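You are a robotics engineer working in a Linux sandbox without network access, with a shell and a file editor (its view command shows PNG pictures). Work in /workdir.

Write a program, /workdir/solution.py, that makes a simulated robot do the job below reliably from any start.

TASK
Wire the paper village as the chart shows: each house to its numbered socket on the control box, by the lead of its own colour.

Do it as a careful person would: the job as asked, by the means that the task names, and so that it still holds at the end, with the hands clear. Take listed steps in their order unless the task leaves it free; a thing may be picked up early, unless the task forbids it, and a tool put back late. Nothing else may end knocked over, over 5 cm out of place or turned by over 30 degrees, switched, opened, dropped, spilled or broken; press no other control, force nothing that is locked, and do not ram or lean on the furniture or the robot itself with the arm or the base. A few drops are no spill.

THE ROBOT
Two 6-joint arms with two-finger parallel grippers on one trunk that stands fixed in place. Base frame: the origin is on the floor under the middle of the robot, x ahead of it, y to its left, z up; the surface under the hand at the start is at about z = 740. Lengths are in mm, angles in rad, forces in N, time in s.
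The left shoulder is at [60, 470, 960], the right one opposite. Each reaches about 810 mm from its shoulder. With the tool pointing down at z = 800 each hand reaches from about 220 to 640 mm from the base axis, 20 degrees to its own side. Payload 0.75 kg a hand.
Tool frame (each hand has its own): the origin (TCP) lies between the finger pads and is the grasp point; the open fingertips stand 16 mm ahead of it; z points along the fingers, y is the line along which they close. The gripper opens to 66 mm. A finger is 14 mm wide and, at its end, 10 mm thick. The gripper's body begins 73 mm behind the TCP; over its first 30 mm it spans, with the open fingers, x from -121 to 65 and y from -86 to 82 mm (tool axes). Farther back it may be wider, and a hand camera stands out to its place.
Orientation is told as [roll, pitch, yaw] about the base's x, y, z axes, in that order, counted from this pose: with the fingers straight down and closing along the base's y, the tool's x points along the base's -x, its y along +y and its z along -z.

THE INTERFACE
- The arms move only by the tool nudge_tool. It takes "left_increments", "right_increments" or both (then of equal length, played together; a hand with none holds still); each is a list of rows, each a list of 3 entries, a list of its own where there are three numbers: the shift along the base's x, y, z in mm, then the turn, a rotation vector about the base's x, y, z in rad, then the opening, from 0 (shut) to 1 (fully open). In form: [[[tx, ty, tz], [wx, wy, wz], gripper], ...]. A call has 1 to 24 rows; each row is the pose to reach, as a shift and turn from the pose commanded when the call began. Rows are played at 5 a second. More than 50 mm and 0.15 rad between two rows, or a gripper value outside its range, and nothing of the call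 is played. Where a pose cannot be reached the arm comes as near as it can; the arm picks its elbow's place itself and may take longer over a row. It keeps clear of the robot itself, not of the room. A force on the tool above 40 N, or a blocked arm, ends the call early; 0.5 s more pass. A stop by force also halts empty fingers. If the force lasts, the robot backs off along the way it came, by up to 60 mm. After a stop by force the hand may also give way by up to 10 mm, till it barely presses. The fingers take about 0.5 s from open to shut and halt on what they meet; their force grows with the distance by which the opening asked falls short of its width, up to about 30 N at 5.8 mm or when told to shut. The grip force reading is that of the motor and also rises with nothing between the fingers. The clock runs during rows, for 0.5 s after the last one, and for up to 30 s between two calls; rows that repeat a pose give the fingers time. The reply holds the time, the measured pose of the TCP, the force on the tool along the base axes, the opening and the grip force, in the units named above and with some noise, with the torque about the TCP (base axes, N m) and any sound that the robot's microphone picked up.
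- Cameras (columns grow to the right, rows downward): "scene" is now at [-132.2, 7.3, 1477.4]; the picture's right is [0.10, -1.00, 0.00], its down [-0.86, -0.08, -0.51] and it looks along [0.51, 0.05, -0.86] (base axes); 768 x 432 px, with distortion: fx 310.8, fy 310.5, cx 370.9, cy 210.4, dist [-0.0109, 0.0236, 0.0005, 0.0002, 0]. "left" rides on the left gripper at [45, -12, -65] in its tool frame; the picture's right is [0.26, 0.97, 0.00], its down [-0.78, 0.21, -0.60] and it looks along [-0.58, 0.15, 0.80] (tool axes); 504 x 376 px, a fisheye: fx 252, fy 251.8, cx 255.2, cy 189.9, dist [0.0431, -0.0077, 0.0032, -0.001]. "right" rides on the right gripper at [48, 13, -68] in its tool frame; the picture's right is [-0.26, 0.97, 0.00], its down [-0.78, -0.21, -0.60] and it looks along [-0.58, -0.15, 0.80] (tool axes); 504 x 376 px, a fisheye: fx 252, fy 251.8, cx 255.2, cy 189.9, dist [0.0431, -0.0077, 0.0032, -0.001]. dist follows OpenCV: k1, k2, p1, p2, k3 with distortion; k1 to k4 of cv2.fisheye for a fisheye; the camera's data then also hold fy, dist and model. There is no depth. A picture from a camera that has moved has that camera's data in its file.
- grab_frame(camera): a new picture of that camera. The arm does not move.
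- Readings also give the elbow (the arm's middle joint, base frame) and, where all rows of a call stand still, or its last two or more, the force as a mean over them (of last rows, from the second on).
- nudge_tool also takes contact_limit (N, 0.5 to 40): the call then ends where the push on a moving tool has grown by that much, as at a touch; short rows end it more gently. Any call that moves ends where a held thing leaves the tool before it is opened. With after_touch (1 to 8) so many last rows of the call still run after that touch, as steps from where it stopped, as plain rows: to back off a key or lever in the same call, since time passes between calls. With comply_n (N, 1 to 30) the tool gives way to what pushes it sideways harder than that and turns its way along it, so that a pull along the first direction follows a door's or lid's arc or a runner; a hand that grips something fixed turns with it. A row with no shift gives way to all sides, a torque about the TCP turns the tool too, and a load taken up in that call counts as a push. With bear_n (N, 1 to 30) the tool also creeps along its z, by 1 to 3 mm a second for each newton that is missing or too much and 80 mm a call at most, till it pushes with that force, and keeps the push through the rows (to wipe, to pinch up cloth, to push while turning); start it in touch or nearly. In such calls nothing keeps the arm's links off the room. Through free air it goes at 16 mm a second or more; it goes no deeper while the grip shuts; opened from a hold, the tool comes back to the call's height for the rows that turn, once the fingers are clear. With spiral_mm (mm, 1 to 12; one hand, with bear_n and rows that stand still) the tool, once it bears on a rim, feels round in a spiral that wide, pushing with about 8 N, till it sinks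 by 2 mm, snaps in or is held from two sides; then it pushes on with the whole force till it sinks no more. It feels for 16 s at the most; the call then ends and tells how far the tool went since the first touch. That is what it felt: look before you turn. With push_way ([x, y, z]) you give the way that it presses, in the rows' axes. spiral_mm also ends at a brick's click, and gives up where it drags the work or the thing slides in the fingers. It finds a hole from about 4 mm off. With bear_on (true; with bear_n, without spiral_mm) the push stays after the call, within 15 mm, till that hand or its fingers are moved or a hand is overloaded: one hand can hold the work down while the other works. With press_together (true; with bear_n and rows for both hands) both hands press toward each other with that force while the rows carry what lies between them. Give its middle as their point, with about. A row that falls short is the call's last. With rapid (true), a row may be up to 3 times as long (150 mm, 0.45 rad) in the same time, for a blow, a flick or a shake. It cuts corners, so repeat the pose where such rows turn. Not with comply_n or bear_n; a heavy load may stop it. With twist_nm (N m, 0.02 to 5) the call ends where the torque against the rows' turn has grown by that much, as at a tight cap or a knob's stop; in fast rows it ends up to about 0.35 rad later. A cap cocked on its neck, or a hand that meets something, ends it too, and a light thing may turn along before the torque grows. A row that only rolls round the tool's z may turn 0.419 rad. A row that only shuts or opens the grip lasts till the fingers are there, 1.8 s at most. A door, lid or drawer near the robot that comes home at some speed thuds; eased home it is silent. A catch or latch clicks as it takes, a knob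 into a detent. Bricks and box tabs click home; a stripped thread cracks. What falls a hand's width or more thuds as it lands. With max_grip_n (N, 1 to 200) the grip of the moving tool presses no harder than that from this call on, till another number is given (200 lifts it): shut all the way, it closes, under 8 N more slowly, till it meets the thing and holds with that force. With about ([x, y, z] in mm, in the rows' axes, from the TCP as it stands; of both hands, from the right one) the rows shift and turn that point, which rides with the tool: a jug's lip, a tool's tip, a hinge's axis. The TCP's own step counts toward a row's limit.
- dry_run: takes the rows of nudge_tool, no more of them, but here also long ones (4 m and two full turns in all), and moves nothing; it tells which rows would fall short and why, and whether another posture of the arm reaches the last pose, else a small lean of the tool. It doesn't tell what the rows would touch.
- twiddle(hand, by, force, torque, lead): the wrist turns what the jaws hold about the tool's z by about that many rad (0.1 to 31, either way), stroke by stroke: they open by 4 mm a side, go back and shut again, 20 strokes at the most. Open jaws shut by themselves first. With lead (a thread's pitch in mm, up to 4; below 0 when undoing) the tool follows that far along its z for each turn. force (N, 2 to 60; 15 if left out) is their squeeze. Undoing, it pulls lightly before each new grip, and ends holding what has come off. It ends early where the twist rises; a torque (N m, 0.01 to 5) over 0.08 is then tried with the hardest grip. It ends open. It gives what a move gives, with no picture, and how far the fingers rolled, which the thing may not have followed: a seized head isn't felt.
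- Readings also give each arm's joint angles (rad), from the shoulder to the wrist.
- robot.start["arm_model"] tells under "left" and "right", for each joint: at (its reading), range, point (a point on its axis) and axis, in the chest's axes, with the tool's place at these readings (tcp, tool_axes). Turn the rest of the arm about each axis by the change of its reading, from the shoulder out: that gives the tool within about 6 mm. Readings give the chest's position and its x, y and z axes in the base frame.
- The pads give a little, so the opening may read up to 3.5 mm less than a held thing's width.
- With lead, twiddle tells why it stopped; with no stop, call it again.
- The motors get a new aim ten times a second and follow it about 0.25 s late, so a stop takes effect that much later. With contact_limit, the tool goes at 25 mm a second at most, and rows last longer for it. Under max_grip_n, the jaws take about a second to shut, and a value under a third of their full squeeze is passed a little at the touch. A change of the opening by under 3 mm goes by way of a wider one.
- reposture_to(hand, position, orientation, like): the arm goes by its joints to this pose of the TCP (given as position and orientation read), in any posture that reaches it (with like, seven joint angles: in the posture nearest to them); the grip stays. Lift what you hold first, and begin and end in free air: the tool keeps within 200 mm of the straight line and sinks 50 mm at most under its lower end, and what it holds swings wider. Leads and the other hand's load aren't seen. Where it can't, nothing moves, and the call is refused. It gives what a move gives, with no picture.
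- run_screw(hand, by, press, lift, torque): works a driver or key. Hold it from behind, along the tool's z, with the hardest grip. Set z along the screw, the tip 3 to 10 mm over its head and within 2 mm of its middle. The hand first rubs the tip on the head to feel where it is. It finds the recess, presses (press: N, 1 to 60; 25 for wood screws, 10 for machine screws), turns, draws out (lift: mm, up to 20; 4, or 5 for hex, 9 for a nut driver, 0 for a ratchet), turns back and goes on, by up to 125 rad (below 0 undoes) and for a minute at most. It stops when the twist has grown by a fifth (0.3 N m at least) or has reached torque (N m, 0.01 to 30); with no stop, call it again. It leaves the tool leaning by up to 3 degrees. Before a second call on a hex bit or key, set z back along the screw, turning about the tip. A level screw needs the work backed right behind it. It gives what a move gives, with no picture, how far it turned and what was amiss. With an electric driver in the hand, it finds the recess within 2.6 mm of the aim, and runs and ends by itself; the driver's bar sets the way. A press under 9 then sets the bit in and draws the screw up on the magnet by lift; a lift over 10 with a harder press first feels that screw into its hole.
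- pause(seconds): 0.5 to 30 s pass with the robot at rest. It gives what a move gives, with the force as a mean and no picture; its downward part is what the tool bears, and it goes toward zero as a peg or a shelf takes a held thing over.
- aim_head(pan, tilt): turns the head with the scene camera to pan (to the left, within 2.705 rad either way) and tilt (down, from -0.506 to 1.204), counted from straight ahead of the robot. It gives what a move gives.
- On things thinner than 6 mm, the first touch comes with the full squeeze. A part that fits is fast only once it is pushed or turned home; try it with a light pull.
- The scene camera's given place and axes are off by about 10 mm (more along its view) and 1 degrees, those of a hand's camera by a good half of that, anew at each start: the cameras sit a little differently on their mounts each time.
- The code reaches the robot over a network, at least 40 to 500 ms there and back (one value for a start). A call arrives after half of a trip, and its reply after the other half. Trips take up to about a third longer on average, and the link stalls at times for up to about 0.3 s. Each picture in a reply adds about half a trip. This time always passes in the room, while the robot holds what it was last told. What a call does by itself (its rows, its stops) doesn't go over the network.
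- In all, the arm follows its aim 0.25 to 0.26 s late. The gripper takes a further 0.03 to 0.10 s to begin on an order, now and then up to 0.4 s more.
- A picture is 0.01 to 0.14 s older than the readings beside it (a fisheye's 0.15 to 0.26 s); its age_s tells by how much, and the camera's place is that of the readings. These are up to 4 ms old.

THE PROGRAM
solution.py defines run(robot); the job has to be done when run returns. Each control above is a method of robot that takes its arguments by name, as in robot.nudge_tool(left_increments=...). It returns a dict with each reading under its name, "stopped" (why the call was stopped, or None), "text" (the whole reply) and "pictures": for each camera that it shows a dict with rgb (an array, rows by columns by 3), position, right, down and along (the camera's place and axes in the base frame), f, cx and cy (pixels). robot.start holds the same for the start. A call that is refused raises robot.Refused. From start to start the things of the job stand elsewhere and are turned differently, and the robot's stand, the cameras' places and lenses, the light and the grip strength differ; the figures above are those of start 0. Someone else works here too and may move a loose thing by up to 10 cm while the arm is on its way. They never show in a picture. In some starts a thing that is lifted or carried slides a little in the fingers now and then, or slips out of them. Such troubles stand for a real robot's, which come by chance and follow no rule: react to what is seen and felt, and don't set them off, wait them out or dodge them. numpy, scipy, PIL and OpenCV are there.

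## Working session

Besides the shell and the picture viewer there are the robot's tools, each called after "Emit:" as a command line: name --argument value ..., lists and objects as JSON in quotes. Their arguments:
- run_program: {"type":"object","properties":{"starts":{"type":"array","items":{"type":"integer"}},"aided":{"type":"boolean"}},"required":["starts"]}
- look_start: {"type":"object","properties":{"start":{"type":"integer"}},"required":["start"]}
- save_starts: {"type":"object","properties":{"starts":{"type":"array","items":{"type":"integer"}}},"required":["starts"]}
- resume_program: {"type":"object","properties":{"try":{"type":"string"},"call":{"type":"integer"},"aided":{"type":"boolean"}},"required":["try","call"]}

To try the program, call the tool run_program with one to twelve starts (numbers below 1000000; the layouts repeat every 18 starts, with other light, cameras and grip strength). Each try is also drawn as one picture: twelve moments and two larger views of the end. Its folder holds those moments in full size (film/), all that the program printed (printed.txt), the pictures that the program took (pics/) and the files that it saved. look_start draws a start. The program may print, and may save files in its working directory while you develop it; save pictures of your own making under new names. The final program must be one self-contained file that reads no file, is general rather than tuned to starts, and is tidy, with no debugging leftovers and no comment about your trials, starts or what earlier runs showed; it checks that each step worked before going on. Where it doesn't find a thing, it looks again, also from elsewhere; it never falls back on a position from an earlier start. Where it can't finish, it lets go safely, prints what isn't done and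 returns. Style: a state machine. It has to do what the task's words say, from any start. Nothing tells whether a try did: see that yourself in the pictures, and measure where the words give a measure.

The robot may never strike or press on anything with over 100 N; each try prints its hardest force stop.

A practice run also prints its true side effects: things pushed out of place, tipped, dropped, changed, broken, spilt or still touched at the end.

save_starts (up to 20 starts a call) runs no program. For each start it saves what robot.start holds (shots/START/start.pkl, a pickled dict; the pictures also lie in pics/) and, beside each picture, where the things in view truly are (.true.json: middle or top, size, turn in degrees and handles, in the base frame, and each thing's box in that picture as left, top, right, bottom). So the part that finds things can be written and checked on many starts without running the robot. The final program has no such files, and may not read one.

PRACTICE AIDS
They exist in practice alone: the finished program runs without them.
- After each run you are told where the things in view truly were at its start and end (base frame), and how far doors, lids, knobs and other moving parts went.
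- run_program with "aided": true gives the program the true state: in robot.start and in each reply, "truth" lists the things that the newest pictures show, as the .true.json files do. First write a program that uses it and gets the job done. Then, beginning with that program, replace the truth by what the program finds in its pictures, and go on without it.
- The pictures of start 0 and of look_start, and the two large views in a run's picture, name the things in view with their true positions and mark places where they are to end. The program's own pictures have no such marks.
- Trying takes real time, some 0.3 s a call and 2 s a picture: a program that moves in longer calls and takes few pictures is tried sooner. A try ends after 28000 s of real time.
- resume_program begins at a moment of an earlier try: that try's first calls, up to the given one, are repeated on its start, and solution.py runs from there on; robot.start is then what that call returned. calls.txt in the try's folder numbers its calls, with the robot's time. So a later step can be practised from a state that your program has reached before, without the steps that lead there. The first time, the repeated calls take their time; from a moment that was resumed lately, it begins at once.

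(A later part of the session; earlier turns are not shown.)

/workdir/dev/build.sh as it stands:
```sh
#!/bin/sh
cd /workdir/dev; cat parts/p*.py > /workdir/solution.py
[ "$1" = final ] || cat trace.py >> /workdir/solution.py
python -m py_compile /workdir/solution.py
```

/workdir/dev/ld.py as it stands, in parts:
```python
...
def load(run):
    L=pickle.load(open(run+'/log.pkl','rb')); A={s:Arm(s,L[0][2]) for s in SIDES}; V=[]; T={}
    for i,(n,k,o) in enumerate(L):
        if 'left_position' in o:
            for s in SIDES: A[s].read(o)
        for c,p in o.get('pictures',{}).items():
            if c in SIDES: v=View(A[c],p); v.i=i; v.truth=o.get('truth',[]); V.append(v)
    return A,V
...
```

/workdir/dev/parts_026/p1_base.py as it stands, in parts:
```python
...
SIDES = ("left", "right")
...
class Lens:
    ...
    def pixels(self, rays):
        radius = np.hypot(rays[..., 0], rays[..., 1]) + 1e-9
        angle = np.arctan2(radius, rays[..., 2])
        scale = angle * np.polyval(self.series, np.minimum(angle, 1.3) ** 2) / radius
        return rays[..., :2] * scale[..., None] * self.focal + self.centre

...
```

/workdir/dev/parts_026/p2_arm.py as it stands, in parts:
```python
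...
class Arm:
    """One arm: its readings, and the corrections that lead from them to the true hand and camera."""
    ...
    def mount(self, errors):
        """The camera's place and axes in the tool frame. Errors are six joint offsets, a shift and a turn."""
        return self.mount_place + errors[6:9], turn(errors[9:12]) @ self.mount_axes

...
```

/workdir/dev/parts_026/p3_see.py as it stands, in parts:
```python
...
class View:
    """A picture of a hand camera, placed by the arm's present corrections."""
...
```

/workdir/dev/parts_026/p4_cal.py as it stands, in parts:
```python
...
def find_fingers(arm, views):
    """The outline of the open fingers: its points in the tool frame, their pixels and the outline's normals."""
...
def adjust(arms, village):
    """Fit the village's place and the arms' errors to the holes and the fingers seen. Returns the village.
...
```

Emit:
save_starts --starts '[1020,1021,1022,1023,1024,1025,1026,1027,1028,1029,1030,1031,1032,1033,1034,1035,1036,1037,1038,1039]'

```text
shots/1020: start.pkl, pics/000_scene.true.json, pics/000_right.true.json, pics/000_left.true.json
shots/1021: start.pkl, pics/000_scene.true.json, pics/000_right.true.json, pics/000_left.true.json
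shots/1022: start.pkl, pics/000_scene.true.json, pics/000_right.true.json, pics/000_left.true.json
shots/1023: start.pkl, pics/000_scene.true.json, pics/000_right.true.json, pics/000_left.true.json
shots/1024: start.pkl, pics/000_scene.true.json, pics/000_right.true.json, pics/000_left.true.json
shots/1025: start.pkl, pics/000_scene.true.json, pics/000_right.true.json, pics/000_left.true.json
shots/1026: start.pkl, pics/000_scene.true.json, pics/000_right.true.json, pics/000_left.true.json
shots/1027: start.pkl, pics/000_scene.true.json, pics/000_right.true.json, pics/000_left.true.json
shots/1028: start.pkl, pics/000_scene.true.json, pics/000_right.true.json, pics/000_left.true.json
shots/1029: start.pkl, pics/000_scene.true.json, pics/000_right.true.json, pics/000_left.true.json
shots/1030: start.pkl, pics/000_scene.true.json, pics/000_right.true.json, pics/000_left.true.json
shots/1031: start.pkl, pics/000_scene.true.json, pics/000_right.true.json, pics/000_left.true.json
shots/1032: start.pkl, pics/000_scene.true.json, pics/000_right.true.json, pics/000_left.true.json
shots/1033: start.pkl, pics/000_scene.true.json, pics/000_right.true.json, pics/000_left.true.json
shots/1034: start.pkl, pics/000_scene.true.json, pics/000_right.true.json, pics/000_left.true.json
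shots/1035: start.pkl, pics/000_scene.true.json, pics/000_right.true.json, pics/000_left.true.json
shots/1036: start.pkl, pics/000_scene.true.json, pics/000_right.true.json, pics/000_left.true.json
shots/1037: start.pkl, pics/000_scene.true.json, pics/000_right.true.json, pics/000_left.true.json
shots/1038: start.pkl, pics/000_scene.true.json, pics/000_right.true.json, pics/000_left.true.json
shots/1039: start.pkl, pics/000_scene.true.json, pics/000_right.true.json, pics/000_left.true.json
```

Emit:
save_starts --starts '[1040,1041,1042,1043,1044,1045,1046,1047,1048,1049,1050,1051,1052,1053,1054,1055,1056,1057,1058,1059]'

```text
shots/1040: start.pkl, pics/000_scene.true.json, pics/000_right.true.json, pics/000_left.true.json
shots/1041: start.pkl, pics/000_scene.true.json, pics/000_right.true.json, pics/000_left.true.json
shots/1042: start.pkl, pics/000_scene.true.json, pics/000_right.true.json, pics/000_left.true.json
shots/1043: start.pkl, pics/000_scene.true.json, pics/000_right.true.json, pics/000_left.true.json
shots/1044: start.pkl, pics/000_scene.true.json, pics/000_right.true.json, pics/000_left.true.json
shots/1045: start.pkl, pics/000_scene.true.json, pics/000_right.true.json, pics/000_left.true.json
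shots/1046: start.pkl, pics/000_scene.true.json, pics/000_right.true.json, pics/000_left.true.json
shots/1047: start.pkl, pics/000_scene.true.json, pics/000_right.true.json, pics/000_left.true.json
shots/1048: start.pkl, pics/000_scene.true.json, pics/000_right.true.json, pics/000_left.true.json
shots/1049: start.pkl, pics/000_scene.true.json, pics/000_right.true.json, pics/000_left.true.json
shots/1050: start.pkl, pics/000_scene.true.json, pics/000_right.true.json, pics/000_left.true.json
shots/1051: start.pkl, pics/000_scene.true.json, pics/000_right.true.json, pics/000_left.true.json
shots/1052: start.pkl, pics/000_scene.true.json, pics/000_right.true.json, pics/000_left.true.json
shots/1053: start.pkl, pics/000_scene.true.json, pics/000_right.true.json, pics/000_left.true.json
shots/1054: start.pkl, pics/000_scene.true.json, pics/000_right.true.json, pics/000_left.true.json
shots/1055: start.pkl, pics/000_scene.true.json, pics/000_right.true.json, pics/000_left.true.json
shots/1056: start.pkl, pics/000_scene.true.json, pics/000_right.true.json, pics/000_left.true.json
shots/1057: start.pkl, pics/000_scene.true.json, pics/000_right.true.json, pics/000_left.true.json
shots/1058: start.pkl, pics/000_scene.true.json, pics/000_right.true.json, pics/000_left.true.json
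shots/1059: start.pkl, pics/000_scene.true.json, pics/000_right.true.json, pics/000_left.true.json
```

Emit:
save_starts --starts '[1060,1061,1062,1063,1064,1065,1066,1067,1068,1069,1070,1071,1072,1073,1074,1075,1076,1077,1078,1079]'

```text
shots/1060: start.pkl, pics/000_scene.true.json, pics/000_right.true.json, pics/000_left.true.json
shots/1061: start.pkl, pics/000_scene.true.json, pics/000_right.true.json, pics/000_left.true.json
shots/1062: start.pkl, pics/000_scene.true.json, pics/000_right.true.json, pics/000_left.true.json
shots/1063: start.pkl, pics/000_scene.true.json, pics/000_right.true.json, pics/000_left.true.json
shots/1064: start.pkl, pics/000_scene.true.json, pics/000_right.true.json, pics/000_left.true.json
shots/1065: start.pkl, pics/000_scene.true.json, pics/000_right.true.json, pics/000_left.true.json
shots/1066: start.pkl, pics/000_scene.true.json, pics/000_right.true.json, pics/000_left.true.json
shots/1067: start.pkl, pics/000_scene.true.json, pics/000_right.true.json, pics/000_left.true.json
shots/1068: start.pkl, pics/000_scene.true.json, pics/000_right.true.json, pics/000_left.true.json
shots/1069: start.pkl, pics/000_scene.true.json, pics/000_right.true.json, pics/000_left.true.json
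shots/1070: start.pkl, pics/000_scene.true.json, pics/000_right.true.json, pics/000_left.true.json
shots/1071: start.pkl, pics/000_scene.true.json, pics/000_right.true.json, pics/000_left.true.json
shots/1072: start.pkl, pics/000_scene.true.json, pics/000_right.true.json, pics/000_left.true.json
shots/1073: start.pkl, pics/000_scene.true.json, pics/000_right.true.json, pics/000_left.true.json
shots/1074: start.pkl, pics/000_scene.true.json, pics/000_right.true.json, pics/000_left.true.json
shots/1075: start.pkl, pics/000_scene.true.json, pics/000_right.true.json, pics/000_left.true.json
shots/1076: start.pkl, pics/000_scene.true.json, pics/000_right.true.json, pics/000_left.true.json
shots/1077: start.pkl, pics/000_scene.true.json, pics/000_right.true.json, pics/000_left.true.json
shots/1078: start.pkl, pics/000_scene.true.json, pics/000_right.true.json, pics/000_left.true.json
shots/1079: start.pkl, pics/000_scene.true.json, pics/000_right.true.json, pics/000_left.true.json
```

```bash
cd /workdir/dev; cat > t61.py <<'E'
from ld import *
from multiprocessing import Pool
def one(s):
    st=pickle.load(open('/workdir/shots/%d/start.pkl'%s,'rb')); out=[]
    for side in SIDES:
        a=Arm(side,st); v=View(a,st['pictures'][side]); a.fingers=find_fingers(a,[v]); adjust([a],np.array([470.,0,740,0]))
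        p,ax=a.mount(a.errors); r=((a.lens.pixels((a.fingers[0]-p)@ax)-a.fingers[1])*a.fingers[2]).sum(1)
        rgb=v.rgb.reshape(-1,3); m=rgb[(rgb.max(1)<245)&(rgb.min(1)>40)].mean(0)
        g=v.rgb.mean(2); noise=np.median(np.abs(g-ndimage.median_filter(g,3))[100:300,150:350]); 
        out.append((s,side[0],*(p*[1,-a.sign,1]),np.median(abs(r)),np.percentile(g,50),100*np.log(m[0]/m[2]),100*np.log(m[1]**2/m[0]/m[2]),np.mean(np.abs(g-ndimage.median_filter(g,3)))*10))
    return out
R=sum(Pool(4).map(one,[89]+list(range(1000,1080))),[]); pickle.dump(R,open('cams.pkl','wb'))
X=np.array([r[2:] for r in R]); print(X.mean(0),X.std(0))
def show(t,key,n=4):
    print(t)
    for i in np.argsort(key)[:n]: print('  ',R[i][0],R[i][1],X[i])
print(R[1])
show('y high',-X[:,1],6); show('y low',X[:,1],3); show('x low',X[:,0]); show('x high',-X[:,0],2); show('z low',X[:,2],3); show('z high',-X[:,2],3); show('dark',X[:,4],3); show('bright',-X[:,4],2); show('warm',-X[:,5],2); show('cold',X[:,5],2); show('green',-X[:,6],2); show('mag',X[:,6],2); show('noise',-X[:,7],2)
E
time python t61.py
```

```text
[ 47.2  13.2 -67.8   0.2  93.9   8.2   1.5  10.1] [ 4.9  3.7  5.7  0.1 10.7  6.6  2.4  2.8]
(89, 'r', np.float64(39.715028873590306), np.float64(20.273867752074615), np.float64(-70.64222789088409), np.float64(0.21949214315714538), np.float32(108.666664), np.float32(8.51808), np.float32(4.3550386), np.float32(15.195843))
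y high
   1076 r [ 47.7  21.  -65.    0.2  89.    4.1   3.5   6.9]
   1017 r [ 49.6  20.9 -74.8   0.2  95.7  -2.4   0.6   9. ]
   1013 r [ 47.   20.8 -64.3   0.2  95.   -1.2  -1.5   7.9]
   89 r [ 39.7  20.3 -70.6   0.2 108.7   8.5   4.4  15.2]
   1008 r [ 50.4  20.2 -71.6   0.2 100.   -7.4   2.7   7.7]
   1021 r [ 46.   19.7 -63.9   0.3  92.7  10.   -0.9   8.1]
y low
   1020 l [ 36.1   3.2 -53.    0.2  98.7   7.9   0.1   6.2]
   1066 l [ 54.1   4.5 -68.3   0.2 103.    3.5   1.1   8. ]
   1044 l [ 48.8   4.8 -70.8   0.2  80.7   5.5   0.5  12.9]
x low
   1068 l [ 32.8  11.9 -60.2   0.2  95.    7.4   2.6   7.2]
   1011 r [ 35.2  15.  -61.1   0.2 106.3  -2.7  -2.4  10.8]
   1020 l [ 36.1   3.2 -53.    0.2  98.7   7.9   0.1   6.2]
   1007 l [ 36.5  12.6 -61.6   0.3  93.3   2.8   3.7  13.5]
x high
   1021 l [ 57.1   9.1 -75.5   0.3  92.3  16.9   0.8   7.5]
   1069 l [ 57.1   8.5 -71.4   0.3  84.7   9.2   1.8   7.8]
z low
   1006 r [ 55.1  13.  -80.7   0.1  80.7  -2.9  -0.9   8.9]
   1015 r [ 53.7  13.2 -80.5   0.3  89.   15.2   5.4  13.3]
   1063 r [ 54.7  17.7 -77.8   0.3  99.7  -2.5  -1.2   6.4]
z high
   1007 r [ 40.1   5.9 -48.9   0.3  96.3   4.2   0.9  14.2]
   1020 l [ 36.1   3.2 -53.    0.2  98.7   7.9   0.1   6.2]
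   1032 r [ 39.3  10.7 -54.    0.6 107.    6.5   0.6   6.4]
dark
   1015 l [ 47.9  16.2 -59.6   0.2  72.3  23.3   3.4  10.1]
   1012 l [ 41.4  12.7 -64.5   0.2  72.7  14.7   2.3  12.5]
   1062 r [ 46.9  14.8 -66.8   0.2  72.7   0.9   2.7   8. ]
bright
   1010 r [ 48.8  19.6 -77.4   0.2 136.7   4.6  -1.1  11.9]
   1077 r [ 49.8  13.6 -75.    0.2 126.7  -1.4   0.2   7.9]
warm
   1074 l [ 47.2  16.  -67.3   0.2  82.   26.8   7.1  13.4]
   1049 l [ 43.3  12.7 -66.8   0.2  76.   23.5   1.4   9.7]
cold
   1008 r [ 50.4  20.2 -71.6   0.2 100.   -7.4   2.7   7.7]
   1003 r [ 47.1  10.2 -72.5   0.2  96.   -5.1   2.2  15. ]
green
   1074 l [ 47.2  16.  -67.3   0.2  82.   26.8   7.1  13.4]
   1031 l [ 47.2   9.6 -65.5   0.2 103.    4.6   6.6  11.5]
mag
   1064 l [ 41.4  14.6 -70.9   0.3  84.3  10.8  -6.7   6.8]
   1070 l [ 41.6  19.4 -70.6   0.2 104.7   7.3  -5.7  14.7]
noise
   1041 r [ 43.6   7.8 -56.1   0.2  79.3   9.1   0.6  16.7]
   1029 l [ 43.4  13.1 -62.3   0.1  91.7   7.   -1.2  16.4]
real	1m8.077s
user	1m56.207s
sys	0m9.147s
```

```bash
cd /workdir/dev; ./build.sh; cat opts.py
```

```text
TMAX=2400; NMAX=11; RESUME=None
STATES='find_village measure_arms read_chart look_over_table tug approach grasp put_back leave_lying carry insert push_home let_go lay_down recover inspect finish'
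HOOK=None
```

Emit:
run_program --starts '[89,1070,1076,1020,1007,1015,1074,1010,1008,1064,83,86]' --aided false

```text
start 89: the program ran to its end; ended at 697 s after 358 calls; force stops 0; side effects: none; picture: runs/033_start89/film.png
truly, at the start (base frame, mm): green lead middle [360.0, -141.0, 743.0]; green plug middle [405.0, 117.0, 746.0], turned -20.0 degrees; green plug middle [345.0, -403.0, 746.0], turned -1.0 degrees; red lead middle [248.0, -27.0, 743.0]; red plug middle [271.0, 235.0, 746.0], turned -5.0 degrees; red plug middle [225.0, -288.0, 746.0], turned -5.0 degrees; pink lead middle [323.0, 63.0, 743.0]; pink plug middle [311.0, 323.0, 747.0], turned 2.0 degrees; pink plug middle [322.0, -196.0, 747.0], turned -12.0 degrees; yellow lead middle [329.0, -14.0, 743.0]; yellow plug middle [357.0, 247.0, 747.0], turned -4.0 degrees; yellow plug middle [311.0, -276.0, 747.0], turned -4.0 degrees; blue lead middle [422.0, 59.0, 743.0]; blue plug middle [415.0, 322.0, 746.0], turned 2.0 degrees; blue plug middle [428.0, -203.0, 746.0], turned 2.0 degrees
truly, at the end (base frame, mm): green lead middle [351.0, -121.0, 751.0]; green plug middle [458.0, 46.0, 774.0], turned -91.0 degrees; green plug middle [458.0, -260.0, 774.0], turned 89.0 degrees; red lead middle [344.0, 108.0, 757.0]; red plug middle [458.0, 280.0, 774.0], turned -91.0 degrees; red plug middle [457.0, -27.0, 774.0], turned 95.0 degrees; pink lead middle [375.0, -162.0, 757.0]; pink plug middle [457.0, 11.0, 774.0], turned -94.0 degrees; yellow lead middle [348.0, 81.0, 756.0]; yellow plug middle [458.0, 170.0, 774.0], turned -91.0 degrees; yellow plug middle [458.0, 81.0, 774.0], turned 90.0 degrees; blue lead middle [333.0, -64.0, 755.0]; blue plug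 middle [458.0, -62.0, 774.0], turned 91.0 degrees; blue plug middle [458.0, -150.0, 774.0], turned 93.0 degrees; wiring chart middle [697.0, -121.0, 903.0], turned -91.0 degrees
100 blue lead: plug not gripped
320 push_home right pink hole 9 gap 2.2
338 push_home right blue hole 6 gap 1.2
358 done: every house is wired to its socket
358 rounds 16 t 696.5 cpu 157

start 1070: the program ran to its end; ended at 675 s after 313 calls; force stops 0; side effects: none; picture: runs/033_start1070/film.png
truly, at the start (base frame, mm): green lead middle [243.0, -87.0, 743.0]; green plug middle [243.0, 176.0, 746.0], turned 0.0 degrees; green plug middle [244.0, -350.0, 746.0], turned 0.0 degrees; red lead middle [288.0, -84.0, 743.0]; red plug middle [298.0, 178.0, 746.0], turned -2.0 degrees; red plug middle [278.0, -347.0, 746.0], turned -2.0 degrees; pink lead middle [424.0, 31.0, 743.0]; pink plug middle [412.0, 294.0, 746.0], turned 3.0 degrees; pink plug middle [436.0, -231.0, 746.0], turned 3.0 degrees; yellow lead middle [340.0, -56.0, 743.0]; yellow plug middle [334.0, 206.0, 746.0], turned 2.0 degrees; yellow plug middle [346.0, -319.0, 746.0], turned 2.0 degrees; blue lead middle [404.0, -120.0, 743.0]; blue plug middle [385.0, 142.0, 746.0], turned 4.0 degrees; blue plug middle [423.0, -382.0, 746.0], turned 4.0 degrees; wiring chart middle [708.0, -94.0, 903.0], turned -93.0 degrees
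truly, at the end (base frame, mm): green lead middle [343.0, -149.0, 754.0]; green plug middle [458.0, -4.0, 774.0], turned -90.0 degrees; green plug middle [458.0, -310.0, 774.0], turned -91.0 degrees; red lead middle [347.0, 60.0, 757.0]; red plug middle [457.0, 230.0, 775.0], turned -93.0 degrees; red plug middle [458.0, -76.0, 774.0], turned 89.0 degrees; pink lead middle [366.0, -222.0, 753.0]; pink plug middle [457.0, -40.0, 773.0], turned -66.0 degrees; pink plug middle [457.0, -419.0, 774.0], turned 87.0 degrees; yellow lead middle [373.0, 5.0, 758.0]; yellow plug middle [457.0, 120.0, 774.0], turned -90.0 degrees; yellow plug middle [457.0, 31.0, 774.0], turned -81.0 degrees; blue lead middle [380.0, -134.0, 759.0]; blue plug middle [457.0, -112.0, 774.0], turned -97.0 degrees; blue plug middle [458.0, -200.0, 774.0], turned -89.0 degrees
170 yellow lead: another lead came up with the plug
313 done: every house is wired to its socket
313 rounds 14 t 674.4 cpu 135

start 1076: the program ran to its end; ended at 940 s after 514 calls; force stops 1, the hardest at 40 N; side effects: none; picture: runs/033_start1076/film.png
truly, at the start (base frame, mm): green lead middle [245.0, 5.0, 743.0]; green plug middle [262.0, 267.0, 746.0], turned -4.0 degrees; green plug middle [227.0, -257.0, 746.0], turned -4.0 degrees; red lead middle [301.0, -127.0, 743.0]; red plug middle [277.0, 135.0, 746.0], turned 5.0 degrees; red plug middle [324.0, -389.0, 746.0], turned 5.0 degrees; pink lead middle [376.0, -153.0, 743.0]; pink plug middle [327.0, 103.0, 746.0], turned 22.0 degrees; pink plug middle [382.0, -414.0, 746.0], turned -3.0 degrees; yellow lead middle [428.0, 61.0, 743.0]; yellow plug middle [378.0, 314.0, 746.0], turned 4.0 degrees; yellow plug middle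 [453.0, -193.0, 746.0], turned -11.0 degrees; blue lead middle [408.0, -59.0, 743.0]; blue plug middle [411.0, 200.0, 746.0], turned 8.0 degrees; blue plug middle [414.0, -319.0, 746.0], turned 3.0 degrees
truly, at the end (base frame, mm): green lead middle [344.0, -93.0, 755.0]; green plug middle [458.0, 46.0, 774.0], turned -92.0 degrees; green plug middle [457.0, -260.0, 773.0], turned 161.0 degrees; red lead middle [346.0, 111.0, 754.0]; red plug middle [458.0, 280.0, 774.0], turned 98.0 degrees; red plug middle [458.0, -26.0, 774.0], turned 90.0 degrees; pink lead middle [369.0, -180.0, 753.0]; pink plug middle [457.0, 10.0, 775.0], turned -90.0 degrees; pink plug middle [458.0, -370.0, 774.0], turned 90.0 degrees; yellow lead middle [370.0, 60.0, 760.0]; yellow plug middle [458.0, 170.0, 774.0], turned -89.0 degrees; yellow plug middle [457.0, 81.0, 774.0], turned 94.0 degrees; blue lead middle [343.0, -83.0, 757.0]; blue plug middle [458.0, -62.0, 774.0], turned -58.0 degrees; blue plug middle [458.0, -150.0, 774.0], turned 90.0 degrees; wiring chart middle [704.0, -179.0, 903.0], turned -84.0 degrees
131 blue lead: plug lies badly in the fingers
181 pink lead: plug lies badly in the fingers
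205 push ended early: stopped in row 1 (left hand): the force on the tool passed its limit a
215 pink lead: plug not seen in its seat
224 push_home left yellow hole 2 gap 2.2
308 blue lead: plug not gripped
416 push_home left green hole 3 gap 1.2
426 push ended early: stopped in row 8 (left hand): the arm was blocked; the commanded pose 
448 hindered: stopped in row 17 (right hand): the held thing left the tool; the comm
465 blue lead: no plug where it can be picked up
478 blue lead: plug lies badly in the fingers
514 done: every house is wired to its socket
514 rounds 20 t 939.8 cpu 268

start 1020: the program ran to its end; ended at 714 s after 378 calls; force stops 0; side effects: none; picture: runs/033_start1020/film.png
truly, at the start (base frame, mm): green lead middle [228.0, -221.0, 743.0]; green plug middle [224.0, 42.0, 746.0], turned 1.0 degrees; green plug middle [232.0, -484.0, 746.0], turned 1.0 degrees; red lead middle [405.0, -272.0, 743.0]; red plug middle [440.0, -11.0, 747.0], turned -8.0 degrees; red plug middle [366.0, -533.0, 747.0], turned -8.0 degrees; pink lead middle [311.0, -182.0, 743.0]; pink plug middle [330.0, 80.0, 746.0], turned -4.0 degrees; pink plug middle [293.0, -444.0, 746.0], turned -4.0 degrees; yellow lead middle [403.0, -238.0, 743.0]; yellow plug middle [382.0, 11.0, 746.0], turned 1.0 degrees; yellow plug middle [419.0, -484.0, 747.0], turned -20.0 degrees; blue lead middle [391.0, -150.0, 744.0]; blue plug middle [394.0, 111.0, 746.0], turned -5.0 degrees; blue plug middle [381.0, -410.0, 750.0], turned 4.0 degrees
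truly, at the end (base frame, mm): green lead middle [342.0, -203.0, 756.0]; green plug middle [458.0, -54.0, 774.0], turned -92.0 degrees; green plug middle [458.0, -360.0, 774.0], turned -107.0 degrees; red lead middle [380.0, 16.0, 762.0]; red plug middle [458.0, 180.0, 774.0], turned 91.0 degrees; red plug middle [458.0, -126.0, 774.0], turned 90.0 degrees; pink lead middle [364.0, -280.0, 752.0]; pink plug middle [458.0, -91.0, 774.0], turned -86.0 degrees; yellow lead middle [342.0, 15.0, 757.0]; yellow plug middle [457.0, 70.0, 773.0], turned -84.0 degrees; yellow plug middle [458.0, -18.0, 774.0], turned 90.0 degrees; blue lead middle [366.0, -140.0, 761.0]; blue plug middle [458.0, -162.0, 774.0], turned -89.0 degrees; blue plug middle [458.0, -250.0, 774.0], turned 90.0 degrees; wiring chart middle [730.0, -85.0, 903.0], turned -82.0 degrees
150 push ended early: stopped in row 6 (right hand): the arm was blocked; the commanded pose
160 yellow lead: plug not seen in its seat
169 push_home left yellow hole 1 gap 2.0
343 green lead: plug lies badly in the fingers
378 done: every house is wired to its socket
378 rounds 15 t 713.9 cpu 179

start 1007: the program ran to its end; ended at 644 s after 330 calls; force stops 0; side effects: none; picture: runs/033_start1007/film.png
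truly, at the start (base frame, mm): green lead middle [360.0, -141.0, 743.0]; green plug middle [405.0, 117.0, 746.0], turned -20.0 degrees; green plug middle [345.0, -403.0, 746.0], turned -1.0 degrees; red lead middle [248.0, -27.0, 743.0]; red plug middle [271.0, 235.0, 746.0], turned -5.0 degrees; red plug middle [225.0, -288.0, 746.0], turned -5.0 degrees; pink lead middle [323.0, 63.0, 743.0]; pink plug middle [311.0, 323.0, 747.0], turned 2.0 degrees; pink plug middle [322.0, -196.0, 747.0], turned -12.0 degrees; yellow lead middle [329.0, -13.0, 743.0]; yellow plug middle [357.0, 247.0, 747.0], turned -4.0 degrees; yellow plug middle [311.0, -276.0, 747.0], turned -4.0 degrees; blue lead middle [422.0, 60.0, 743.0]; blue plug middle [415.0, 322.0, 746.0], turned 2.0 degrees; blue plug middle [428.0, -203.0, 746.0], turned 2.0 degrees; wiring chart middle [697.0, -121.0, 903.0], turned -91.0 degrees
truly, at the end (base frame, mm): green lead middle [347.0, -116.0, 752.0]; green plug middle [458.0, 46.0, 774.0], turned -92.0 degrees; green plug middle [458.0, -260.0, 774.0], turned 90.0 degrees; red lead middle [342.0, 124.0, 756.0]; red plug middle [458.0, 280.0, 774.0], turned -91.0 degrees; red plug middle [457.0, -27.0, 774.0], turned 84.0 degrees; pink lead middle [370.0, -166.0, 757.0]; pink plug middle [458.0, 10.0, 774.0], turned -90.0 degrees; pink plug middle [458.0, -370.0, 774.0], turned -94.0 degrees; yellow lead middle [358.0, 51.0, 756.0]; yellow plug middle [457.0, 170.0, 773.0], turned -78.0 degrees; yellow plug middle [457.0, 81.0, 774.0], turned 91.0 degrees; blue lead middle [347.0, -44.0, 756.0]; blue plug middle [457.0, -61.0, 774.0], turned -93.0 degrees; blue plug middle [458.0, -150.0, 774.0], turned 85.0 degrees; wiring chart middle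 [697.0, -121.0, 903.0], turned -91.0 degrees
204 pink lead: no plug where it can be picked up
308 push_home left green hole 3 gap 1.2
317 push ended early: stopped in row 7 (left hand): the arm was blocked; the commanded pose 
330 done: every house is wired to its socket
330 rounds 15 t 644.3 cpu 148

start 1015: the program ran to its end; ended at 783 s after 372 calls; force stops 1, the hardest at 40 N; side effects: none; picture: runs/033_start1015/film.png
truly, at the start (base frame, mm): green lead middle [274.0, 110.0, 743.0]; green plug middle [321.0, 368.0, 746.0], turned -10.0 degrees; green plug middle [227.0, -149.0, 746.0], turned -10.0 degrees; red lead middle [325.0, -140.0, 743.0]; red plug middle [299.0, 122.0, 746.0], turned 6.0 degrees; red plug middle [350.0, -401.0, 746.0], turned 6.0 degrees; pink lead middle [341.0, 108.0, 743.0]; pink plug middle [361.0, 370.0, 746.0], turned -4.0 degrees; pink plug middle [320.0, -154.0, 746.0], turned -4.0 degrees; yellow lead middle [382.0, -96.0, 743.0]; yellow plug middle [356.0, 164.0, 746.0], turned 6.0 degrees; yellow plug middle [410.0, -356.0, 746.0], turned 5.0 degrees; blue lead middle [415.0, -27.0, 743.0]; blue plug middle [371.0, 232.0, 746.0], turned 2.0 degrees; blue plug middle [459.0, -285.0, 747.0], turned 4.0 degrees
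truly, at the end (base frame, mm): green lead middle [350.0, -84.0, 754.0]; green plug middle [458.0, 46.0, 774.0], turned -91.0 degrees; green plug middle [457.0, -260.0, 774.0], turned 85.0 degrees; red lead middle [360.0, 90.0, 757.0]; red plug middle [458.0, 280.0, 774.0], turned 116.0 degrees; red plug middle [458.0, -27.0, 774.0], turned 90.0 degrees; pink lead middle [390.0, -154.0, 756.0]; pink plug middle [458.0, 10.0, 774.0], turned 94.0 degrees; pink plug middle [458.0, -370.0, 774.0], turned -90.0 degrees; yellow lead middle [384.0, 42.0, 757.0]; yellow plug middle [458.0, 170.0, 774.0], turned -90.0 degrees; yellow plug middle [458.0, 82.0, 774.0], turned 91.0 degrees; blue lead middle [354.0, -51.0, 757.0]; blue plug middle [457.0, -61.0, 774.0], turned 81.0 degrees; blue plug middle [458.0, -150.0, 774.0], turned -89.0 degrees
37 blue lead: cable not gripped
283 hindered: stopped in row 1 (left hand): the force on the tool passed its limit a
352 push_home right blue hole 7 gap 1.8
372 done: every house is wired to its socket
372 rounds 16 t 782.5 cpu 196

start 1074: the program ran to its end; ended at 795 s after 385 calls; force stops 0; side effects: none; picture: runs/033_start1074/film.png
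truly, at the start (base frame, mm): green lead middle [228.0, -221.0, 743.0]; green plug middle [224.0, 42.0, 746.0], turned 1.0 degrees; green plug middle [232.0, -484.0, 746.0], turned 1.0 degrees; red lead middle [405.0, -272.0, 743.0]; red plug middle [440.0, -11.0, 747.0], turned -8.0 degrees; red plug middle [366.0, -533.0, 747.0], turned -8.0 degrees; pink lead middle [312.0, -182.0, 743.0]; pink plug middle [330.0, 80.0, 746.0], turned -4.0 degrees; pink plug middle [293.0, -444.0, 746.0], turned -4.0 degrees; yellow lead middle [403.0, -238.0, 743.0]; yellow plug middle [382.0, 11.0, 746.0], turned 2.0 degrees; yellow plug middle [419.0, -484.0, 747.0], turned -20.0 degrees; blue lead middle [391.0, -150.0, 744.0]; blue plug middle [394.0, 111.0, 746.0], turned -5.0 degrees; blue plug middle [381.0, -410.0, 750.0], turned 4.0 degrees
truly, at the end (base frame, mm): green lead middle [340.0, -211.0, 756.0]; green plug middle [458.0, -55.0, 774.0], turned -87.0 degrees; green plug middle [457.0, -360.0, 773.0], turned -98.0 degrees; red lead middle [360.0, 2.0, 763.0]; red plug middle [458.0, 180.0, 774.0], turned 90.0 degrees; red plug middle [458.0, -126.0, 774.0], turned 89.0 degrees; pink lead middle [367.0, -275.0, 751.0]; pink plug middle [458.0, -90.0, 774.0], turned -90.0 degrees; yellow lead middle [352.0, -18.0, 758.0]; yellow plug middle [457.0, 70.0, 773.0], turned -87.0 degrees; yellow plug middle [458.0, -18.0, 774.0], turned 91.0 degrees; blue lead middle [341.0, -164.0, 756.0]; blue plug middle [458.0, -162.0, 774.0], turned -90.0 degrees; blue plug middle [458.0, -250.0, 774.0], turned 86.0 degrees; wiring chart middle [730.0, -85.0, 903.0], turned -82.0 degrees
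189 blue lead: another lead came up with the plug
346 push_home left red hole 0 gap 2.2
365 push_home right green hole 8 gap 2.0
385 done: every house is wired to its socket
385 rounds 17 t 795.1 cpu 155

start 1010: the program ran to its end; ended at 718 s after 406 calls; force stops 0; side effects: none; picture: runs/033_start1010/film.png
truly, at the start (base frame, mm): green lead middle [242.0, -161.0, 743.0]; green plug middle [247.0, 102.0, 746.0], turned -1.0 degrees; green plug middle [238.0, -424.0, 746.0], turned -1.0 degrees; red lead middle [322.0, -11.0, 743.0]; red plug middle [313.0, 249.0, 746.0], turned 4.0 degrees; red plug middle [348.0, -271.0, 746.0], turned 9.0 degrees; pink lead middle [285.0, -83.0, 743.0]; pink plug middle [307.0, 178.0, 746.0], turned -5.0 degrees; pink plug middle [262.0, -345.0, 746.0], turned -5.0 degrees; yellow lead middle [347.0, -149.0, 743.0]; yellow plug middle [354.0, 112.0, 746.0], turned 5.0 degrees; yellow plug middle [332.0, -411.0, 746.0], turned -2.0 degrees; blue lead middle [408.0, 10.0, 743.0]; blue plug middle [386.0, 272.0, 746.0], turned 5.0 degrees; blue plug middle [430.0, -252.0, 746.0], turned 5.0 degrees; wiring chart middle [735.0, -146.0, 903.0], turned -80.0 degrees
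truly, at the end (base frame, mm): green lead middle [342.0, -155.0, 754.0]; green plug middle [458.0, -4.0, 774.0], turned -90.0 degrees; green plug middle [458.0, -310.0, 774.0], turned -96.0 degrees; red lead middle [352.0, 51.0, 755.0]; red plug middle [458.0, 230.0, 774.0], turned -90.0 degrees; red plug middle [458.0, -76.0, 774.0], turned 89.0 degrees; pink lead middle [369.0, -232.0, 757.0]; pink plug middle [457.0, -40.0, 774.0], turned -92.0 degrees; yellow lead middle [357.0, 14.0, 758.0]; yellow plug middle [458.0, 120.0, 774.0], turned 90.0 degrees; yellow plug middle [458.0, 32.0, 774.0], turned 87.0 degrees; blue lead middle [358.0, -87.0, 755.0]; blue plug middle [458.0, -112.0, 774.0], turned -90.0 degrees; blue plug middle [457.0, -200.0, 774.0], turned -67.0 degrees
268 push_home right blue hole 6 gap 1.2
406 done: every house is wired to its socket
406 rounds 21 t 718.3 cpu 154

start 1008: the program ran to its end; ended at 605 s after 297 calls; force stops 0; side effects: none; picture: runs/033_start1008/film.png
truly, at the start (base frame, mm): green lead middle [228.0, -10.0, 743.0]; green plug middle [230.0, 253.0, 746.0], turned 0.0 degrees; green plug middle [226.0, -273.0, 746.0], turned 0.0 degrees; red lead middle [382.0, -164.0, 743.0]; red plug middle [422.0, 94.0, 746.0], turned -1.0 degrees; red plug middle [331.0, -421.0, 746.0], turned -11.0 degrees; pink lead middle [370.0, 73.0, 743.0]; pink plug middle [421.0, 330.0, 747.0], turned -9.0 degrees; pink plug middle [316.0, -182.0, 746.0], turned -2.0 degrees; yellow lead middle [323.0, -30.0, 743.0]; yellow plug middle [292.0, 229.0, 746.0], turned 10.0 degrees; yellow plug middle [372.0, -288.0, 746.0], turned 6.0 degrees; blue lead middle [432.0, -84.0, 743.0]; blue plug middle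 [443.0, 179.0, 746.0], turned -1.0 degrees; blue plug middle [421.0, -346.0, 746.0], turned -2.0 degrees; wiring chart middle [683.0, -10.0, 903.0], turned -91.0 degrees
truly, at the end (base frame, mm): green lead middle [342.0, -103.0, 755.0]; green plug middle [457.0, 47.0, 774.0], turned -93.0 degrees; green plug middle [458.0, -260.0, 774.0], turned -88.0 degrees; red lead middle [368.0, 89.0, 758.0]; red plug middle [458.0, 280.0, 774.0], turned 95.0 degrees; red plug middle [458.0, -26.0, 774.0], turned 90.0 degrees; pink lead middle [376.0, -160.0, 760.0]; pink plug middle [458.0, 10.0, 774.0], turned -91.0 degrees; pink plug middle [458.0, -370.0, 774.0], turned -86.0 degrees; yellow lead middle [379.0, 41.0, 766.0]; yellow plug middle [458.0, 170.0, 774.0], turned -90.0 degrees; yellow plug middle [457.0, 81.0, 774.0], turned -86.0 degrees; blue lead middle [355.0, -39.0, 755.0]; blue plug middle [458.0, -62.0, 774.0], turned -89.0 degrees; blue plug middle [457.0, -150.0, 774.0], turned 87.0 degrees; wiring chart middle [683.0, -10.0, 903.0], turned -91.0 degrees
99 pink lead: plug lies badly in the fingers
297 done: every house is wired to its socket
297 rounds 13 t 604.4 cpu 135

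start 1064: the program ran to its end; ended at 563 s after 297 calls; force stops 0; side effects: none; picture: runs/033_start1064/film.png
truly, at the start (base frame, mm): green lead middle [242.0, -161.0, 743.0]; green plug middle [247.0, 102.0, 746.0], turned -1.0 degrees; green plug middle [238.0, -424.0, 746.0], turned -1.0 degrees; red lead middle [322.0, -11.0, 743.0]; red plug middle [313.0, 249.0, 746.0], turned 4.0 degrees; red plug middle [348.0, -271.0, 746.0], turned 9.0 degrees; pink lead middle [285.0, -83.0, 743.0]; pink plug middle [307.0, 178.0, 746.0], turned -5.0 degrees; pink plug middle [262.0, -345.0, 746.0], turned -5.0 degrees; yellow lead middle [347.0, -149.0, 743.0]; yellow plug middle [354.0, 112.0, 746.0], turned 5.0 degrees; yellow plug middle [332.0, -411.0, 746.0], turned -2.0 degrees; blue lead middle [408.0, 10.0, 743.0]; blue plug middle [386.0, 272.0, 746.0], turned 5.0 degrees; blue plug middle [430.0, -252.0, 746.0], turned 5.0 degrees
truly, at the end (base frame, mm): green lead middle [341.0, -157.0, 753.0]; green plug middle [458.0, -4.0, 774.0], turned -89.0 degrees; green plug middle [457.0, -310.0, 773.0], turned -102.0 degrees; red lead middle [352.0, 51.0, 755.0]; red plug middle [458.0, 230.0, 774.0], turned -91.0 degrees; red plug middle [458.0, -76.0, 774.0], turned 90.0 degrees; pink lead middle [365.0, -229.0, 755.0]; pink plug middle [458.0, -39.0, 774.0], turned -92.0 degrees; pink plug middle [458.0, -420.0, 774.0], turned 91.0 degrees; yellow lead middle [357.0, 13.0, 758.0]; yellow plug middle [458.0, 120.0, 774.0], turned -89.0 degrees; yellow plug middle [458.0, 32.0, 774.0], turned 90.0 degrees; blue lead middle [358.0, -84.0, 755.0]; blue plug middle [457.0, -111.0, 774.0], turned -93.0 degrees; blue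 plug middle [458.0, -200.0, 774.0], turned -90.0 degrees
278 push_home right green hole 8 gap 1.8
297 done: every house is wired to its socket
297 rounds 13 t 563.0 cpu 135

start 83: the program ran to its end; ended at 1089 s after 608 calls; force stops 0; side effects: none; picture: runs/033_start83/film.png
truly, at the start (base frame, mm): green lead middle [239.0, -61.0, 743.0]; green plug middle [235.0, 202.0, 746.0], turned 1.0 degrees; green plug middle [242.0, -324.0, 746.0], turned 1.0 degrees; red lead middle [277.0, -35.0, 743.0]; red plug middle [273.0, 227.0, 746.0], turned 1.0 degrees; red plug middle [282.0, -298.0, 746.0], turned 1.0 degrees; pink lead middle [335.0, -138.0, 743.0]; pink plug middle [334.0, 125.0, 746.0], turned 0.0 degrees; pink plug middle [335.0, -401.0, 746.0], turned 0.0 degrees; yellow lead middle [416.0, -138.0, 744.0]; yellow plug middle [429.0, 123.0, 746.0], turned -3.0 degrees; yellow plug middle [402.0, -397.0, 746.0], turned -1.0 degrees; blue lead middle [396.0, -57.0, 743.0]; blue plug middle [361.0, 200.0, 746.0], turned 8.0 degrees; blue plug middle [441.0, -314.0, 747.0], turned 3.0 degrees; wiring chart middle [735.0, -115.0, 903.0], turned -82.0 degrees
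truly, at the end (base frame, mm): green lead middle [343.0, -102.0, 756.0]; green plug middle [457.0, 46.0, 775.0], turned -93.0 degrees; green plug middle [458.0, -261.0, 774.0], turned -88.0 degrees; red lead middle [343.0, 118.0, 756.0]; red plug middle [458.0, 280.0, 774.0], turned -89.0 degrees; red plug middle [458.0, -26.0, 774.0], turned 89.0 degrees; pink lead middle [364.0, -180.0, 754.0]; pink plug middle [458.0, 10.0, 775.0], turned -94.0 degrees; yellow lead middle [365.0, 69.0, 765.0]; yellow plug middle [458.0, 82.0, 774.0], turned -90.0 degrees; yellow plug middle [458.0, 170.0, 774.0], turned -87.0 degrees; blue lead middle [356.0, -41.0, 758.0]; blue plug middle [458.0, -62.0, 774.0], turned -91.0 degrees; blue plug middle [458.0, -150.0, 774.0], turned 87.0 degrees; wiring chart middle [735.0, -115.0, 903.0], turned -82.0 degrees
267 yellow lead: plug lies badly in the fingers
399 blue lead: plug lies badly in the fingers
589 push_home left red hole 0 gap 2.0
608 done: every house is wired to its socket
608 rounds 29 t 1088.9 cpu 278

start 86: the program ran to its end; ended at 997 s after 530 calls; force stops 1, the hardest at 40 N; side effects: none; picture: runs/033_start86/film.png
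truly, at the start (base frame, mm): green lead middle [245.0, 5.0, 743.0]; green plug middle [262.0, 267.0, 746.0], turned -4.0 degrees; green plug middle [227.0, -257.0, 746.0], turned -4.0 degrees; red lead middle [301.0, -127.0, 743.0]; red plug middle [277.0, 135.0, 746.0], turned 5.0 degrees; red plug middle [324.0, -389.0, 746.0], turned 5.0 degrees; pink lead middle [376.0, -153.0, 743.0]; pink plug middle [327.0, 103.0, 746.0], turned 22.0 degrees; pink plug middle [382.0, -414.0, 746.0], turned -3.0 degrees; yellow lead middle [428.0, 61.0, 743.0]; yellow plug middle [378.0, 314.0, 746.0], turned 4.0 degrees; yellow plug middle [453.0, -193.0, 746.0], turned -11.0 degrees; blue lead middle [408.0, -59.0, 743.0]; blue plug middle [411.0, 200.0, 746.0], turned 8.0 degrees; blue plug middle [414.0, -319.0, 746.0], turned 3.0 degrees; wiring chart middle [704.0, -179.0, 903.0], turned -84.0 degrees
truly, at the end (base frame, mm): green lead middle [349.0, -83.0, 787.0]; green plug middle [458.0, 46.0, 774.0], turned -91.0 degrees; green plug middle [458.0, -260.0, 774.0], turned -105.0 degrees; red lead middle [360.0, 90.0, 757.0]; red plug middle [457.0, 280.0, 774.0], turned -95.0 degrees; red plug middle [458.0, -26.0, 774.0], turned 90.0 degrees; pink lead middle [368.0, -179.0, 752.0]; pink plug middle [457.0, 11.0, 774.0], turned -90.0 degrees; pink plug middle [458.0, -370.0, 774.0], turned 88.0 degrees; yellow lead middle [329.0, 123.0, 754.0]; yellow plug middle [458.0, 170.0, 774.0], turned -89.0 degrees; yellow plug middle [457.0, 82.0, 774.0], turned 94.0 degrees; blue lead middle [357.0, -43.0, 774.0]; blue plug middle [458.0, -62.0, 774.0], turned 90.0 degrees; blue plug middle [458.0, -150.0, 774.0], turned 90.0 degrees; wiring chart middle [704.0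, -179.0, 903.0], turned -84.0 degrees
36 yellow lead: cable not gripped
55 yellow lead: cable not gripped
108 yellow lead: cable not gripped
164 blue lead: another lead came up with the plug
201 hindered: stopped in row 1 (right hand): the force on the tool passed its limit 
224 blue lead: plug not gripped
242 blue lead: plug lies badly in the fingers
287 pink lead: no plug where it can be picked up
304 pink lead: no plug where it can be picked up
346 pink lead: another lead came up with the plug
530 done: every house is wired to its socket
530 rounds 25 t 997.1 cpu 279
```

```bash
cd /workdir/dev; cp -r parts parts_033; ls; ls ../runs | tail -30; wc -l parts/*
```

```text
__pycache__
arms.pkl
ba0.py
ba1.pkl
ba1.py
brief.sh
build.sh
cams.pkl
cm.pkl
col.pkl
ctl.py
exp.py
ff.pkl
fing0.py
fr.py
fr2.py
fr3.py
fr4.py
fr5.py
fr6.py
hand0.py
hold_cmp.pkl
holds.pkl
holes0.py
hook_close.py
hook_fault.py
id0.pkl
id0.py
id1.py
id2.py
id3.py
ins.pkl
kin0.py
kin1.py
lay.py
ld.py
lib.py
lint.py
mk_tab.py
mounts.pkl
opts.py
parts
parts_016
parts_018
parts_019
parts_021
parts_025
parts_026
parts_033
plug0.py
rec.py
rect0.py
sh1.py
sh2.py
show11.py
show9.py
solution_021.py
solution_026.py
sub.py
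t1.py
t10.py
t11.py
t12.py
t13.py
t14.py
t15.py
t16.py
t17.py
t18.py
t19.py
t2.py
t20.py
t21.py
t22.py
t23.py
t24.py
t25.py
t26.py
t27.py
t28.py
t29.py
t3.py
t30.py
t31.py
t32.py
t33.py
t34.py
t35.py
t36.py
t37.py
t38.py
t39.py
t4.py
t40.py
t41.py
t42.py
t43.py
t44.py
t45.py
t46.py
t47.py
t48.py
t49.py
t5.py
t50.py
t51.py
t52.py
t53.py
t54.py
t55.py
t56.py
t57.py
t58.py
t59.py
t6.py
t60.py
t61.py
t7.py
t8.py
t9.py
tab.py
trace.py
tri0.py
un.py
v
025_start73
025_start74
025_start75
025_start76
025_start77
026_start78
026_start79
026_start80
026_start81
026_start82
026_start83
026_start84
026_start85
026_start86
026_start87
026_start88
026_start89
027_start89
033_start1007
033_start1008
033_start1010
033_start1015
033_start1020
033_start1064
033_start1070
033_start1074
033_start1076
033_start83
033_start86
033_start89
  142 parts/p1_base.py
  129 parts/p2_arm.py
  126 parts/p3_see.py
  103 parts/p4_cal.py
  309 parts/p5_plug.py
   46 parts/p6_chart.py
  213 parts/p7_room.py
  526 parts/p8_job.py
 1594 total
```

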